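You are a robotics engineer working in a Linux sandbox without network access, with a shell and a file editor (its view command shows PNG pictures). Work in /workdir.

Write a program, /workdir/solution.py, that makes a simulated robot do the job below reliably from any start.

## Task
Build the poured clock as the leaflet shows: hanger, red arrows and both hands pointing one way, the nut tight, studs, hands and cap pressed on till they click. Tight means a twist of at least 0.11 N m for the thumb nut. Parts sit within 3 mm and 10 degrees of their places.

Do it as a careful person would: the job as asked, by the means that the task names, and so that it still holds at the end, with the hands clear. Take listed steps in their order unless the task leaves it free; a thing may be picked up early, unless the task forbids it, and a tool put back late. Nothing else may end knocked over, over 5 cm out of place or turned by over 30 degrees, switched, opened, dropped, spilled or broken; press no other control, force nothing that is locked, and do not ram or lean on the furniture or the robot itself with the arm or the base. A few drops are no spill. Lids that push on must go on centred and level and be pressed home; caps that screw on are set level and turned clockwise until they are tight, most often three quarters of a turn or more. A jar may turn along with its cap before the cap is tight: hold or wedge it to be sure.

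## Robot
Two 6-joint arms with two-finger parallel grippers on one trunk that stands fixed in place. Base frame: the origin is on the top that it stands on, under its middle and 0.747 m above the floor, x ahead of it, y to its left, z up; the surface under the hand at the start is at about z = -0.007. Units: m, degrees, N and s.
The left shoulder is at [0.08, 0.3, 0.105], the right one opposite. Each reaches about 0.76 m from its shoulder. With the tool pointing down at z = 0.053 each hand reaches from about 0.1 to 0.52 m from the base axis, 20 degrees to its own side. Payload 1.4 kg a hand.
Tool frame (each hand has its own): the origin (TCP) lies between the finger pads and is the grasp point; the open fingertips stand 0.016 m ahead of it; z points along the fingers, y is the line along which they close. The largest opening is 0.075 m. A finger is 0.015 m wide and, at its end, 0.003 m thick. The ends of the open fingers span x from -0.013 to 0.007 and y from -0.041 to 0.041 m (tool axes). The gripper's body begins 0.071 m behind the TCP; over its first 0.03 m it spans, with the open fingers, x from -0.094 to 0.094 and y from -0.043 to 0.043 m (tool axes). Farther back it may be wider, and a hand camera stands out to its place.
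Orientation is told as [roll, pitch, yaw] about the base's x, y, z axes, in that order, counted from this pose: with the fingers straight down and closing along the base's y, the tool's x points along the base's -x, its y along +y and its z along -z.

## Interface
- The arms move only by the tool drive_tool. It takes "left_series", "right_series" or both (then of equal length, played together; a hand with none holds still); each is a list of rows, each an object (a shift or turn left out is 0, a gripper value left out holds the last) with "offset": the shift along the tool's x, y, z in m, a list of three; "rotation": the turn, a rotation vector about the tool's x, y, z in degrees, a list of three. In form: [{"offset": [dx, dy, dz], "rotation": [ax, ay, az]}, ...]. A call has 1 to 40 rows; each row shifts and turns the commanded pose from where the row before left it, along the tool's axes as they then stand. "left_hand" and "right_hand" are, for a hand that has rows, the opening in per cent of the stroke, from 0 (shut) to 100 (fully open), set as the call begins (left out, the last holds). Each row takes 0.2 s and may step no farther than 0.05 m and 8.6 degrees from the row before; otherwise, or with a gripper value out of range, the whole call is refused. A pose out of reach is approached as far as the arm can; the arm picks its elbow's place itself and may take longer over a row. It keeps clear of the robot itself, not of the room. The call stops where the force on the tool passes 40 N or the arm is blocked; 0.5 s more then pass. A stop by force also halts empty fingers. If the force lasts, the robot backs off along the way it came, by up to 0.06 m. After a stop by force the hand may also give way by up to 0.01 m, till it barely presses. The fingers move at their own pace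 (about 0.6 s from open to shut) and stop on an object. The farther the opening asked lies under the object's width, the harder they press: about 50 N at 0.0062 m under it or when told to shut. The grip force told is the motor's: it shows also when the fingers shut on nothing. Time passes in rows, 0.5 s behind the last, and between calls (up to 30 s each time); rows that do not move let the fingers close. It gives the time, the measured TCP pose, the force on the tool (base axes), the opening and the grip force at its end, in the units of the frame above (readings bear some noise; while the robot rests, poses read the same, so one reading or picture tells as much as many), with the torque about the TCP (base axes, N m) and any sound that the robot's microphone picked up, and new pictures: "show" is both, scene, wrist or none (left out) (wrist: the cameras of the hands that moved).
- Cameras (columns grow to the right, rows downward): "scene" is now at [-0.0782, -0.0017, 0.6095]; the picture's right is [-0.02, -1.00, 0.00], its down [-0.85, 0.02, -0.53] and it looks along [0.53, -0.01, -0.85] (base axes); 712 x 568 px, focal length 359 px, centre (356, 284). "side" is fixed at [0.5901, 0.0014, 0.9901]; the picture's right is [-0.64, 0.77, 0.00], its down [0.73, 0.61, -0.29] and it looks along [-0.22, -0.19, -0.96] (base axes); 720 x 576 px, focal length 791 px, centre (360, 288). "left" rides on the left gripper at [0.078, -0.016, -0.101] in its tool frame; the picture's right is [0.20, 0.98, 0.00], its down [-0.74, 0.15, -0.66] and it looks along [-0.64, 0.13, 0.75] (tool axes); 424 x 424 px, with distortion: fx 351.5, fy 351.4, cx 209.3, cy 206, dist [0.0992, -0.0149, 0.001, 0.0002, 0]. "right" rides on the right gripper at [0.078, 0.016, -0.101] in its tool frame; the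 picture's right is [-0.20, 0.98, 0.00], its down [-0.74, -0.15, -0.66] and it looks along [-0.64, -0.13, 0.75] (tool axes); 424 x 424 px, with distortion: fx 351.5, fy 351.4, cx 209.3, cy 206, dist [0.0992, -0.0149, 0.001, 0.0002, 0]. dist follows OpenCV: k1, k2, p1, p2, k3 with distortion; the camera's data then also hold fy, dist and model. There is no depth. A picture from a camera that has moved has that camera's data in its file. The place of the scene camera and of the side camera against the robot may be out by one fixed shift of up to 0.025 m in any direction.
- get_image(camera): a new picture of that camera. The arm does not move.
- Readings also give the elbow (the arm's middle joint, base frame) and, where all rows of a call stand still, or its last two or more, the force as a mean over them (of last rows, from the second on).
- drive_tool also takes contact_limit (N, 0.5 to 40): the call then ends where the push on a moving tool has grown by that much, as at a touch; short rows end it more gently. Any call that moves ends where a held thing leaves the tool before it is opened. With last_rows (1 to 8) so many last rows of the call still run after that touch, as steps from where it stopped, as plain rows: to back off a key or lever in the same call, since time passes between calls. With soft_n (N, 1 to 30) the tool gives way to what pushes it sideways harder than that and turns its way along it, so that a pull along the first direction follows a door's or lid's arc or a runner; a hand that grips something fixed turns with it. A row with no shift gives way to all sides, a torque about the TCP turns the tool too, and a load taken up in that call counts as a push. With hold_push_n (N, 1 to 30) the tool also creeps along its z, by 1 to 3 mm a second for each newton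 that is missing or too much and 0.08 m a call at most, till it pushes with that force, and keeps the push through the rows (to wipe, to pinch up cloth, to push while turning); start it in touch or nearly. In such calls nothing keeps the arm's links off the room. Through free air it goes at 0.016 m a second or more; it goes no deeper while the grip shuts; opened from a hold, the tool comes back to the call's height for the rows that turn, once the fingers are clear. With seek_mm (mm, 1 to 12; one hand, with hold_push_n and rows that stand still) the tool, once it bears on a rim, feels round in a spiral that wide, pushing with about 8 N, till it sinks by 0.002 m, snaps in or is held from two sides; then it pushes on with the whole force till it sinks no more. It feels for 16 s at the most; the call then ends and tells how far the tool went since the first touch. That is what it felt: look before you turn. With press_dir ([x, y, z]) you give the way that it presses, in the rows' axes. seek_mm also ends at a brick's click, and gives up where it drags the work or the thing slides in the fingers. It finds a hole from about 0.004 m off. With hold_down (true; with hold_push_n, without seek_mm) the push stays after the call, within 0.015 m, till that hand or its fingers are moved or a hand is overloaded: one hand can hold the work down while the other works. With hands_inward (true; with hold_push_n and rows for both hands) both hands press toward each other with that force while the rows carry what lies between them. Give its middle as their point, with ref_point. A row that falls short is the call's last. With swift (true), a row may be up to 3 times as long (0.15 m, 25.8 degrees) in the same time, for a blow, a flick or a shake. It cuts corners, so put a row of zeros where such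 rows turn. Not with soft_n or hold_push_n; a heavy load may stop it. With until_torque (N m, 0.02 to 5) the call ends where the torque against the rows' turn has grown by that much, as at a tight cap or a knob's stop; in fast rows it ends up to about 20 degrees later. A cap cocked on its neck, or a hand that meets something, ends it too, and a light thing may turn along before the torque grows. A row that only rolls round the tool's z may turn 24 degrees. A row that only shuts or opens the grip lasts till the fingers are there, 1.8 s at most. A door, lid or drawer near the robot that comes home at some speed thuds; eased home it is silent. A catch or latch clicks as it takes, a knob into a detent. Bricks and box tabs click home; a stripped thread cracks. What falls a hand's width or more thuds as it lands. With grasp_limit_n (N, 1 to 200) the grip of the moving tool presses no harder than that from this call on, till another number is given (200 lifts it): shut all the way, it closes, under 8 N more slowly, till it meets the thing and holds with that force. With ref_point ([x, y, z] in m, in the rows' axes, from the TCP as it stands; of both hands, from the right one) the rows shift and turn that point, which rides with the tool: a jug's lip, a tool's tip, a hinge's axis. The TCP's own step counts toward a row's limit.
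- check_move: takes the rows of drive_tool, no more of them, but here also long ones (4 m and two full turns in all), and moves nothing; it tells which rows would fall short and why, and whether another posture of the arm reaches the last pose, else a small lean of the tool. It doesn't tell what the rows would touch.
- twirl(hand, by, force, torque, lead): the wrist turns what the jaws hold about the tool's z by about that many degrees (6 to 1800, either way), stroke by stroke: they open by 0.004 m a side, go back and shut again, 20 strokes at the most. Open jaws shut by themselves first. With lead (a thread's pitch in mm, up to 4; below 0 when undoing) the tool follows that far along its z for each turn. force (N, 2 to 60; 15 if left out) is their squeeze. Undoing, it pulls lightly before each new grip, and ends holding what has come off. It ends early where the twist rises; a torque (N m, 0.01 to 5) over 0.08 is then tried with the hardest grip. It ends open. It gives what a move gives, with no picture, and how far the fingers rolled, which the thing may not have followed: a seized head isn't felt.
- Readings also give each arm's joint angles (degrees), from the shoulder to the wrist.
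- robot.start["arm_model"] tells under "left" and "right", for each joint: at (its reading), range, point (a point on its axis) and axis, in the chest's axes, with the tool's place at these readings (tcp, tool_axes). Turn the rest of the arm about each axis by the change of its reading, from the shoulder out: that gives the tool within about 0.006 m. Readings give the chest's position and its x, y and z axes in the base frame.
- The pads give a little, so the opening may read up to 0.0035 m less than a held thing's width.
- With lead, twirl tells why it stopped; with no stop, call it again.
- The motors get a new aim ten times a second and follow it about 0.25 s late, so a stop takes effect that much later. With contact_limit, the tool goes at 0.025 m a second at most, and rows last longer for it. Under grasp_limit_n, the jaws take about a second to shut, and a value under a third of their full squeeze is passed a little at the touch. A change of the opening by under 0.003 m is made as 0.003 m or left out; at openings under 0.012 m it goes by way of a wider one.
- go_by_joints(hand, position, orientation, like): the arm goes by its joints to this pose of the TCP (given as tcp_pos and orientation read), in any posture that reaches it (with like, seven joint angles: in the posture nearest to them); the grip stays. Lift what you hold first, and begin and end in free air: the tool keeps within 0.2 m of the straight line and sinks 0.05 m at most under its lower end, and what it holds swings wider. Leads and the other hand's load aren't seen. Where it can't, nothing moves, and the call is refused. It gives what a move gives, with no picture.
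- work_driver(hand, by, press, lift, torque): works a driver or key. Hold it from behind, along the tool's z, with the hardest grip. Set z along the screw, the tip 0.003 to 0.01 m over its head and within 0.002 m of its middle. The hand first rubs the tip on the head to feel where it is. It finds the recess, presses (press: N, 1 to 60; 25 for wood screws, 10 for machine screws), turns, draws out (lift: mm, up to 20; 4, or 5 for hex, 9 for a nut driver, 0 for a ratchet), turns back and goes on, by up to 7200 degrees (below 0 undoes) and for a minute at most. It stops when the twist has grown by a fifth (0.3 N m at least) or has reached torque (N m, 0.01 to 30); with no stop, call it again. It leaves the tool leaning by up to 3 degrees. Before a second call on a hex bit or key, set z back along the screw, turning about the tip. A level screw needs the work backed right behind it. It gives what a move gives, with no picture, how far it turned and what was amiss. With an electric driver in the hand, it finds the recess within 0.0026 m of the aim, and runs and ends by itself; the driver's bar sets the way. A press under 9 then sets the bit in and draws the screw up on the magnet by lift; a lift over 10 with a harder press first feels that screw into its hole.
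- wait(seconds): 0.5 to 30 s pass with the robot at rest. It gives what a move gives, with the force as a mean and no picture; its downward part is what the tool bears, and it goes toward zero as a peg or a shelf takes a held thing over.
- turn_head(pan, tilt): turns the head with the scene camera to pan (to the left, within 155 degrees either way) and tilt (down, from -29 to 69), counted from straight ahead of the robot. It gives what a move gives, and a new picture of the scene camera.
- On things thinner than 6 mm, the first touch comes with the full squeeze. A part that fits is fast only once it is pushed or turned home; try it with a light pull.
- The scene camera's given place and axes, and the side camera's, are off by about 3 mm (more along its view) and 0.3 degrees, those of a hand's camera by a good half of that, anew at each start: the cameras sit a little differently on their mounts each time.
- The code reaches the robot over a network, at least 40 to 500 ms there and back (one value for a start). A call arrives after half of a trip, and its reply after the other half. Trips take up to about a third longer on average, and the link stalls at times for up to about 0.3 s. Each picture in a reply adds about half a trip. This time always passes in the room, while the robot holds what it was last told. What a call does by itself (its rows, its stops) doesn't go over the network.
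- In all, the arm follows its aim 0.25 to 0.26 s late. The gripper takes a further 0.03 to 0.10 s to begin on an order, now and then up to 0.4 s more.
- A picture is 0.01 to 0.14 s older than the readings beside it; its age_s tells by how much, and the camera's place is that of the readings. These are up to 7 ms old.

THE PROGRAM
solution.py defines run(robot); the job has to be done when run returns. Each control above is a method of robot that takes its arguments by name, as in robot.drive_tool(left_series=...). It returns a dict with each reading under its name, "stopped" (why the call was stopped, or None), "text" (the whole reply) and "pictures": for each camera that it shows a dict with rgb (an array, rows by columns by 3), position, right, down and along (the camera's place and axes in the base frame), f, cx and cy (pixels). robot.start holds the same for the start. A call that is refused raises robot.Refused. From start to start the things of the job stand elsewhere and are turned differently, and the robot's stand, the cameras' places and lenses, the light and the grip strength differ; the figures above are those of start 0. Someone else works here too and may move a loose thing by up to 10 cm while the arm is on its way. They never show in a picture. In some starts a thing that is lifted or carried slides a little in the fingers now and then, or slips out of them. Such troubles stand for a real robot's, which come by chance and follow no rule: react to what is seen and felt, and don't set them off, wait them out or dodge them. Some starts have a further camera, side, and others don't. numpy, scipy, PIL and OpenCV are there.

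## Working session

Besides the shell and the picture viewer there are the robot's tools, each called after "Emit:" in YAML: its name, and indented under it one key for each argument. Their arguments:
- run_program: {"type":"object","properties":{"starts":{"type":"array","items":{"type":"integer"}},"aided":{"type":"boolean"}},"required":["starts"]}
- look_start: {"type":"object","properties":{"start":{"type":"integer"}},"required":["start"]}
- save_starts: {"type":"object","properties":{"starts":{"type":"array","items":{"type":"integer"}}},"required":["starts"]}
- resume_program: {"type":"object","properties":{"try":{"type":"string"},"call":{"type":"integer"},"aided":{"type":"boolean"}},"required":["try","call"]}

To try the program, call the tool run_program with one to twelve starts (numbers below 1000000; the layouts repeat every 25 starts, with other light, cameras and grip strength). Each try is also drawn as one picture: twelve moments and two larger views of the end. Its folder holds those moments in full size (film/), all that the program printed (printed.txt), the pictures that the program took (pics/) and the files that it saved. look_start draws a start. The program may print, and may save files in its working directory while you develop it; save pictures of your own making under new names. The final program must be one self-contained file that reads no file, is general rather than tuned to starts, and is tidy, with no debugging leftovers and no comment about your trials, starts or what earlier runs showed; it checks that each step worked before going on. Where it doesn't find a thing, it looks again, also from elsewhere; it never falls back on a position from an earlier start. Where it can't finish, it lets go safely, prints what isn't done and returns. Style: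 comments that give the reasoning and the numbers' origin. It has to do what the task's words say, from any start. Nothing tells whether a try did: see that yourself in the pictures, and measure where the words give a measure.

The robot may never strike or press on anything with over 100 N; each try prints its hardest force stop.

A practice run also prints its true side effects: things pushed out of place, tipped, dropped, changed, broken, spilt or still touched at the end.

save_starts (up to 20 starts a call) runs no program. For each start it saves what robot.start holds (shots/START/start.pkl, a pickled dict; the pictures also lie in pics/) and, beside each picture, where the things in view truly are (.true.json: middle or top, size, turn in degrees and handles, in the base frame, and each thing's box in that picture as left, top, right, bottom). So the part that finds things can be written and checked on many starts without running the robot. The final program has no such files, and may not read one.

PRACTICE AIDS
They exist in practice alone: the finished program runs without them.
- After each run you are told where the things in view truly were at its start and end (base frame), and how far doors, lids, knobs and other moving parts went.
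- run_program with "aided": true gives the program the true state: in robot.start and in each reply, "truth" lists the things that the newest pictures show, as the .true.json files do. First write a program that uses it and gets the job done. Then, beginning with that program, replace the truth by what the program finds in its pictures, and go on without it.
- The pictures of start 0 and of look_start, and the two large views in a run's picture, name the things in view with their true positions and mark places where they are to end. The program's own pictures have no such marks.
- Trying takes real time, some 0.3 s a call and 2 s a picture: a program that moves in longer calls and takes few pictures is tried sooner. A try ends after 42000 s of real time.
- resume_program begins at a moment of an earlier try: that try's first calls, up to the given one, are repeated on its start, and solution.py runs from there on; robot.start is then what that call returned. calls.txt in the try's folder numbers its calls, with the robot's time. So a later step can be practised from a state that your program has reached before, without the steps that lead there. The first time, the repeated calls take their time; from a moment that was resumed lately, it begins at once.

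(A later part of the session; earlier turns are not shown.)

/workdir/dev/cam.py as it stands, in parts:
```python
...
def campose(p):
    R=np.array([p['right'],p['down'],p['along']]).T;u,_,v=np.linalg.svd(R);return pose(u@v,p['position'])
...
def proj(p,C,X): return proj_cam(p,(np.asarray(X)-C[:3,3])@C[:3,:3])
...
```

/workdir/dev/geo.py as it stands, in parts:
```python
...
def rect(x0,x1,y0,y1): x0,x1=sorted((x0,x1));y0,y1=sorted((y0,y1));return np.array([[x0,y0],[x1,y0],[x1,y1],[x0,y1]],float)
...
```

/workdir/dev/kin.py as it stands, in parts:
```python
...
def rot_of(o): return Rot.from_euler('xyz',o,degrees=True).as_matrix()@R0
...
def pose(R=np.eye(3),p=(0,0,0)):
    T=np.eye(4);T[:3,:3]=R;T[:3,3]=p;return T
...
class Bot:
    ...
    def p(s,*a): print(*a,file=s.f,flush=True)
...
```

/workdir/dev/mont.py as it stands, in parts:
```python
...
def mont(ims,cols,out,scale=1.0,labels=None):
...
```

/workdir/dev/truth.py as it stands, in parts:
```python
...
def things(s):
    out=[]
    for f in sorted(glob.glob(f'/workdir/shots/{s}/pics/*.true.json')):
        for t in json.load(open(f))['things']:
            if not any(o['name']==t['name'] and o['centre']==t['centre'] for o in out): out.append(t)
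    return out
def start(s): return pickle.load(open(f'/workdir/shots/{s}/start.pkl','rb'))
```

View /workdir/v/a.png

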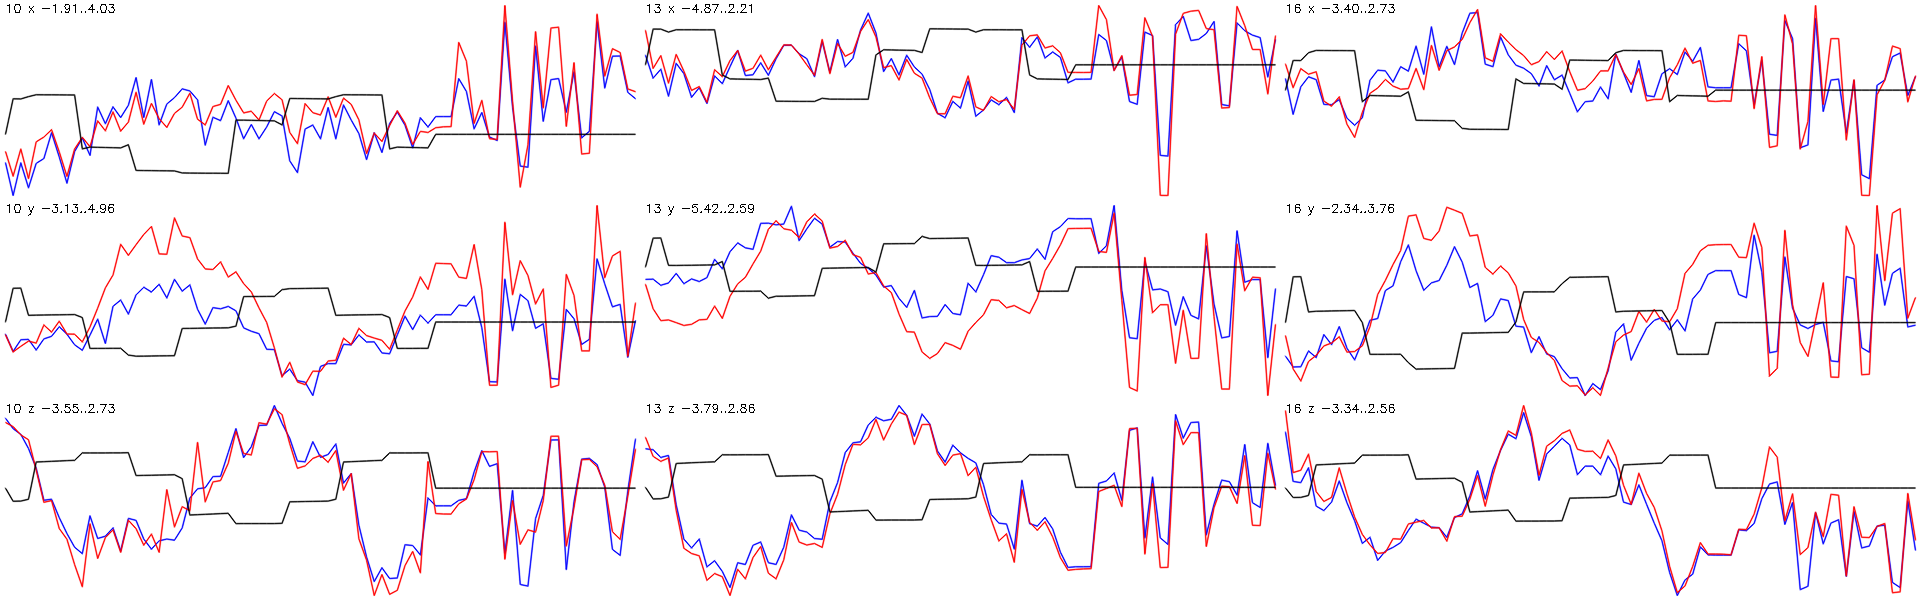

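```bash
cd /workdir/dev
cat > lay.py <<'E'
from cam import *;from truth import *
B={'L':np.array([60,300]),'R':np.array([60,-300])}
def d(p): return '/'.join(f'{np.linalg.norm(np.array(p[:2])-b)/10:.0f}' for b in B.values())
for s in list(range(26)):
    T=things(s);o=f'{s:2d}'
    for n in('clock holder','poured dial','clock movement','steel hanger','rubber washer','thumb nut','minute hand','red cap','hour stud'):
        o+=' '+n.split()[-1][:3]+' '+' '.join(d(np.array(t['centre'])*1e3)+('*' if t.get('tilt',0)>20 else '') for t in T if t['name']==n)
    print(o)
print(set(t['name'] for s in range(40) for t in things(s)))
E
python lay.py
cat > gr.py <<'E'
from geo import *;from truth import *;from mont import mont
ims=[]
for s,cam,h in ((0,'scene','left'),(3,'scene','right'),(7,'scene','left'),(9,'scene','right'),(0,'side','left'),(0,'side','right'),(3,'side','left'),(7,'side','right')):
    st=start(s);p=st['pictures'][cam];C=campose(p);T=pose(rot_of(st[h+'_orientation']),st[h+'_tcp_pos'])
    c=proj(p,C,(T@[-.02,0,-.1,1])[:3]);r=int(p['f']*.16/np.linalg.norm((T@[-.02,0,-.1,1])[:3]-C[:3,3]))+20
    im=cv2.getRectSubPix(p['rgb'][...,::-1].copy(),(2*r,2*r),tuple(c));ims.append(cv2.resize((255*(im/255.)**.6).astype(np.uint8),(400,400),interpolation=cv2.INTER_CUBIC))
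mont(ims,4,'../v/a.png')
E
python gr.py
```

```text
 0 hol 42/44 dia 39/29 mov 56/28 han 66/54 was 66/42 nut 76/47 han 78/60 cap 49/26 stu 85/58 75/39 80/50 59/36
 1 hol 32/50 dia 21/72 mov 22/40 han 44/30 was 42/20 nut 52/13 han 55/25 cap 13/50 stu 52/47 50/34* 30/33 61/17
 2 hol 39/59 dia 32/73 mov 18/47 han 52/48 was 44/35 nut 54/31 han 61/45 cap 26/51 stu 28/36 35/39 66/53 45/49
 3 hol 57/28 dia 34/33 mov 41/19 han 70/50 was 70/38 nut 80/45 han 82/56 cap  stu 68/55 59/47 79/63 85/44
 4 hol 70/50 dia 43/34 mov 84/39 han 87/58 was 89/50 nut 99/59 han 98/67 cap 66/17 stu 93/68 79/44 86/62 94/50
 5 hol 38/45 dia 30/69 mov 26/37 han 54/35 was 50/22 nut 59/19 han 65/34 cap 36/24 stu 59/28* 17/44 34/27 41/21
 6 hol 61/32 dia 41/53 mov 42/21 han 77/32 was 73/20 nut 83/27 han 88/38 cap 52/42 stu 57/47 83/45 49/15 79/26
 7 hol 38/44 dia 22/60 mov 21/42 han 55/35 was 49/23 nut 58/19 han 65/33 cap 45/18 stu 42/23 54/15 57/46 66/19
 8 hol 40/52 dia 39/76 mov 22/48 han 59/47 was 49/35 nut 58/30 han 67/43 cap 49/44 stu 68/33 54/22 65/33 29/35
 9 hol 37/56 dia 23/42 mov 43/42 han 54/71 was 60/64 nut 69/73 han 65/81 cap 64/60 stu 74/81 77/79 51/67 76/73
10 hol 41/48 dia 37/71 mov 22/69 han 58/40 was 50/27 nut 59/23 han 67/37 cap  stu 34/35 53/16 43/21
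11 hol 35/57 dia 29/71 mov 19/51 han 54/46 was 44/35 nut 52/29 han 62/41 cap 36/36 stu 70/42 53/22 28/41 31/36
12 hol 44/45 dia 42/73 mov 26/56 han 57/35 was 51/22 nut 60/19 han 67/33 cap 24/40 stu 58/31* 64/18 63/45 47/17
13 hol 37/43 dia 35/65 mov 29/31 han 55/37 was 47/25 nut 57/20 han 65/33 cap 25/55 stu 66/45 27/39 69/45 61/21
14 hol 28/46 dia 20/65 mov 23/37 han 51/34 was 44/24 nut 53/17 han 61/29 cap 44/50 stu 55/8 36/24 58/43 52/49
15 hol 62/41 dia 35/38 mov 60/26 han 79/55 was 82/47 nut 92/56 han 90/64 cap 54/15 stu 101/71 97/59 94/68
16 hol 37/54 dia 29/71 mov 28/42 han 62/49 was 54/36 nut 63/34 han 72/48 cap 39/39 stu 55/56 36/35 24/40 39/35
17 hol 48/60 dia 29/41 mov 58/53 han 63/81 was 66/73 nut 76/81 han 75/90 cap  stu 78/90 53/78 63/69
18 hol 43/56 dia 33/73 mov 11/59 han 58/43 was 47/33 nut 54/26 han 65/37 cap 33/47 stu 20/46 30/34 38/44 34/41
19 hol 33/46 dia 22/64 mov 24/37 han 52/35 was 48/23 nut 58/19 han 63/33 cap 8/66 stu 54/29 34/30 43/21 68/43
20 hol 68/44 dia 41/36 mov 50/14 han 86/56 was 88/48 nut 98/58 han 97/65 cap 60/24 stu 81/60 57/32 104/70 84/59
21 hol 25/49 dia 30/70 mov 46/20 han 54/41 was 47/29 nut 56/24 han 64/37 cap 38/39 stu 53/20 64/46 65/31 44/48
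22 hol 63/37 dia 41/27 mov 59/20 han 82/41 was 91/41 nut 99/51 han 92/53 cap 48/24 stu 70/27 98/56 105/64 84/35*
23 hol 25/42 dia 36/60 mov 53/18 han 68/33 was 62/19 nut 72/21 han 78/35 cap 56/26 stu 59/11 79/41
24 hol 36/46 dia 29/65 mov 29/36 han 49/30 was 42/22 nut 51/13 han 58/24 cap 15/58 stu 59/45 50/48 27/34
25 hol 36/50 dia 20/49 mov 33/31 han 56/38 was 48/27 nut 57/21 han 65/35 cap 27/38 stu 67/26 51/14 60/20 40/31
{'wooden puck', 'thumb nut', 'clock holder', 'steel hanger', 'rubber washer', 'minute hand', 'red cap', 'leaflet', 'clock movement', 'parts board', 'hour stud', 'poured dial', 'hour hand', 'steel washer'}
```

View /workdir/v/a.png

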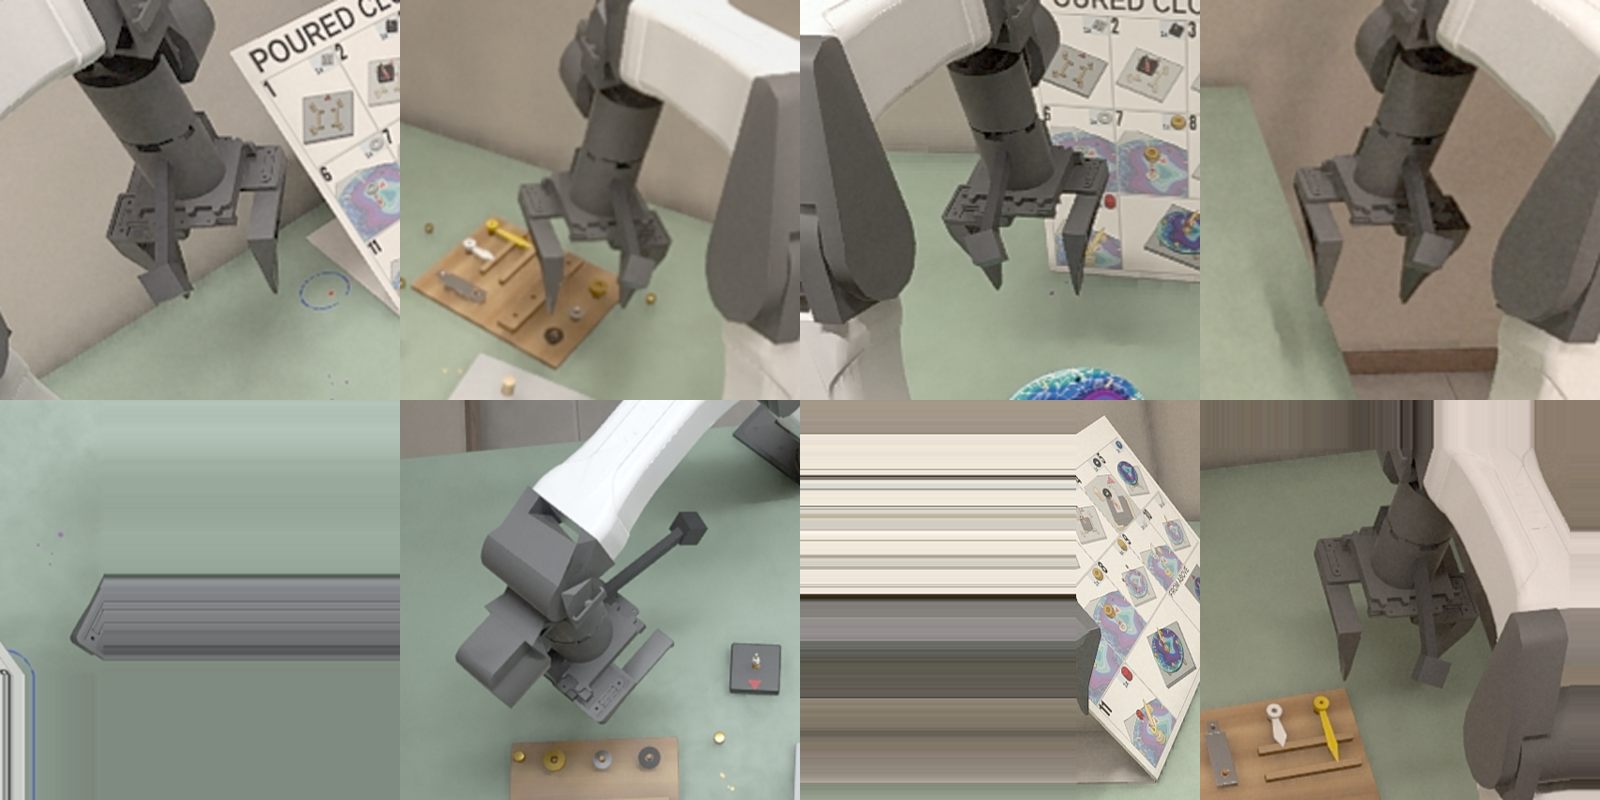

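```bash
cd /workdir/dev; cat > lf.py <<'E'
from geo import *;from truth import *;from mont import mont
ims=[]
for s in range(40):
    for t in things(s):
        if t['name']=='wooden puck' and s<12: print(s,t,[ (u['centre'],u['yaw']) for u in things(s) if u['name']=='poured dial'])
for s,cam in ((0,'scene'),(7,'scene'),(9,'scene'),(0,'side'),(7,'side'),(4,'scene')):
    st=start(s);p=st['pictures'][cam];C=campose(p);t=[t for t in things(s) if t['name']=='leaflet'][0]
    if cam=='scene':print(t['centre'],t['size'],t['yaw'],t.get('tilt'))
    O=pose(Rz(rad(t['yaw'])),[*t['centre'][:2],t['foot_top_z'][0]]);im=p['rgb'][...,::-1].copy()
    for z,col in((0,(0,0,255)),(.265,(255,0,0))):
        X=np.c_[rect(-.21,.21,-.0965,.0965),[z]*4]@O[:3,:3].T+O[:3,3];uv=proj(p,C,X).astype(np.int32);cv2.polylines(im,[uv],True,col,1);cv2.circle(im,tuple(uv[0]),4,col)
    ims.append(im)
mont(ims,3,'../v/a.png',.85)
E
python lf.py
```

```text
2 {'name': 'wooden puck', 'centre': [0.372, 0.362, 0.01], 'size': [0.076, 0.076, 0.035], 'yaw': -167.0, 'tilt': 0, 'foot_top_z': [-0.007, 0.028]} [([0.372, 0.362, 0.03], -127.0)]
5 {'name': 'wooden puck', 'centre': [0.355, 0.321, 0.009], 'size': [0.076, 0.076, 0.035], 'yaw': 148.0, 'tilt': 0, 'foot_top_z': [-0.008, 0.027]} [([0.355, 0.321, 0.029], -172.0)]
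10 {'name': 'wooden puck', 'centre': [0.429, 0.308, 0.016], 'size': [0.076, 0.076, 0.035], 'yaw': 154.0, 'tilt': 0, 'foot_top_z': [-0.002, 0.033]} [([0.429, 0.308, 0.036], -166.0)]
[0.591, 0.107, 0.126] [0.42, 0.193, 0.265] -43.0 0
[0.612, 0.135, 0.128] [0.42, 0.193, 0.265] -92.0 0
[0.418, 0.397, 0.127] [0.42, 0.193, 0.265] 9.0 0
[0.661, 0.003, 0.129] [0.42, 0.193, 0.265] -52.0 0
```

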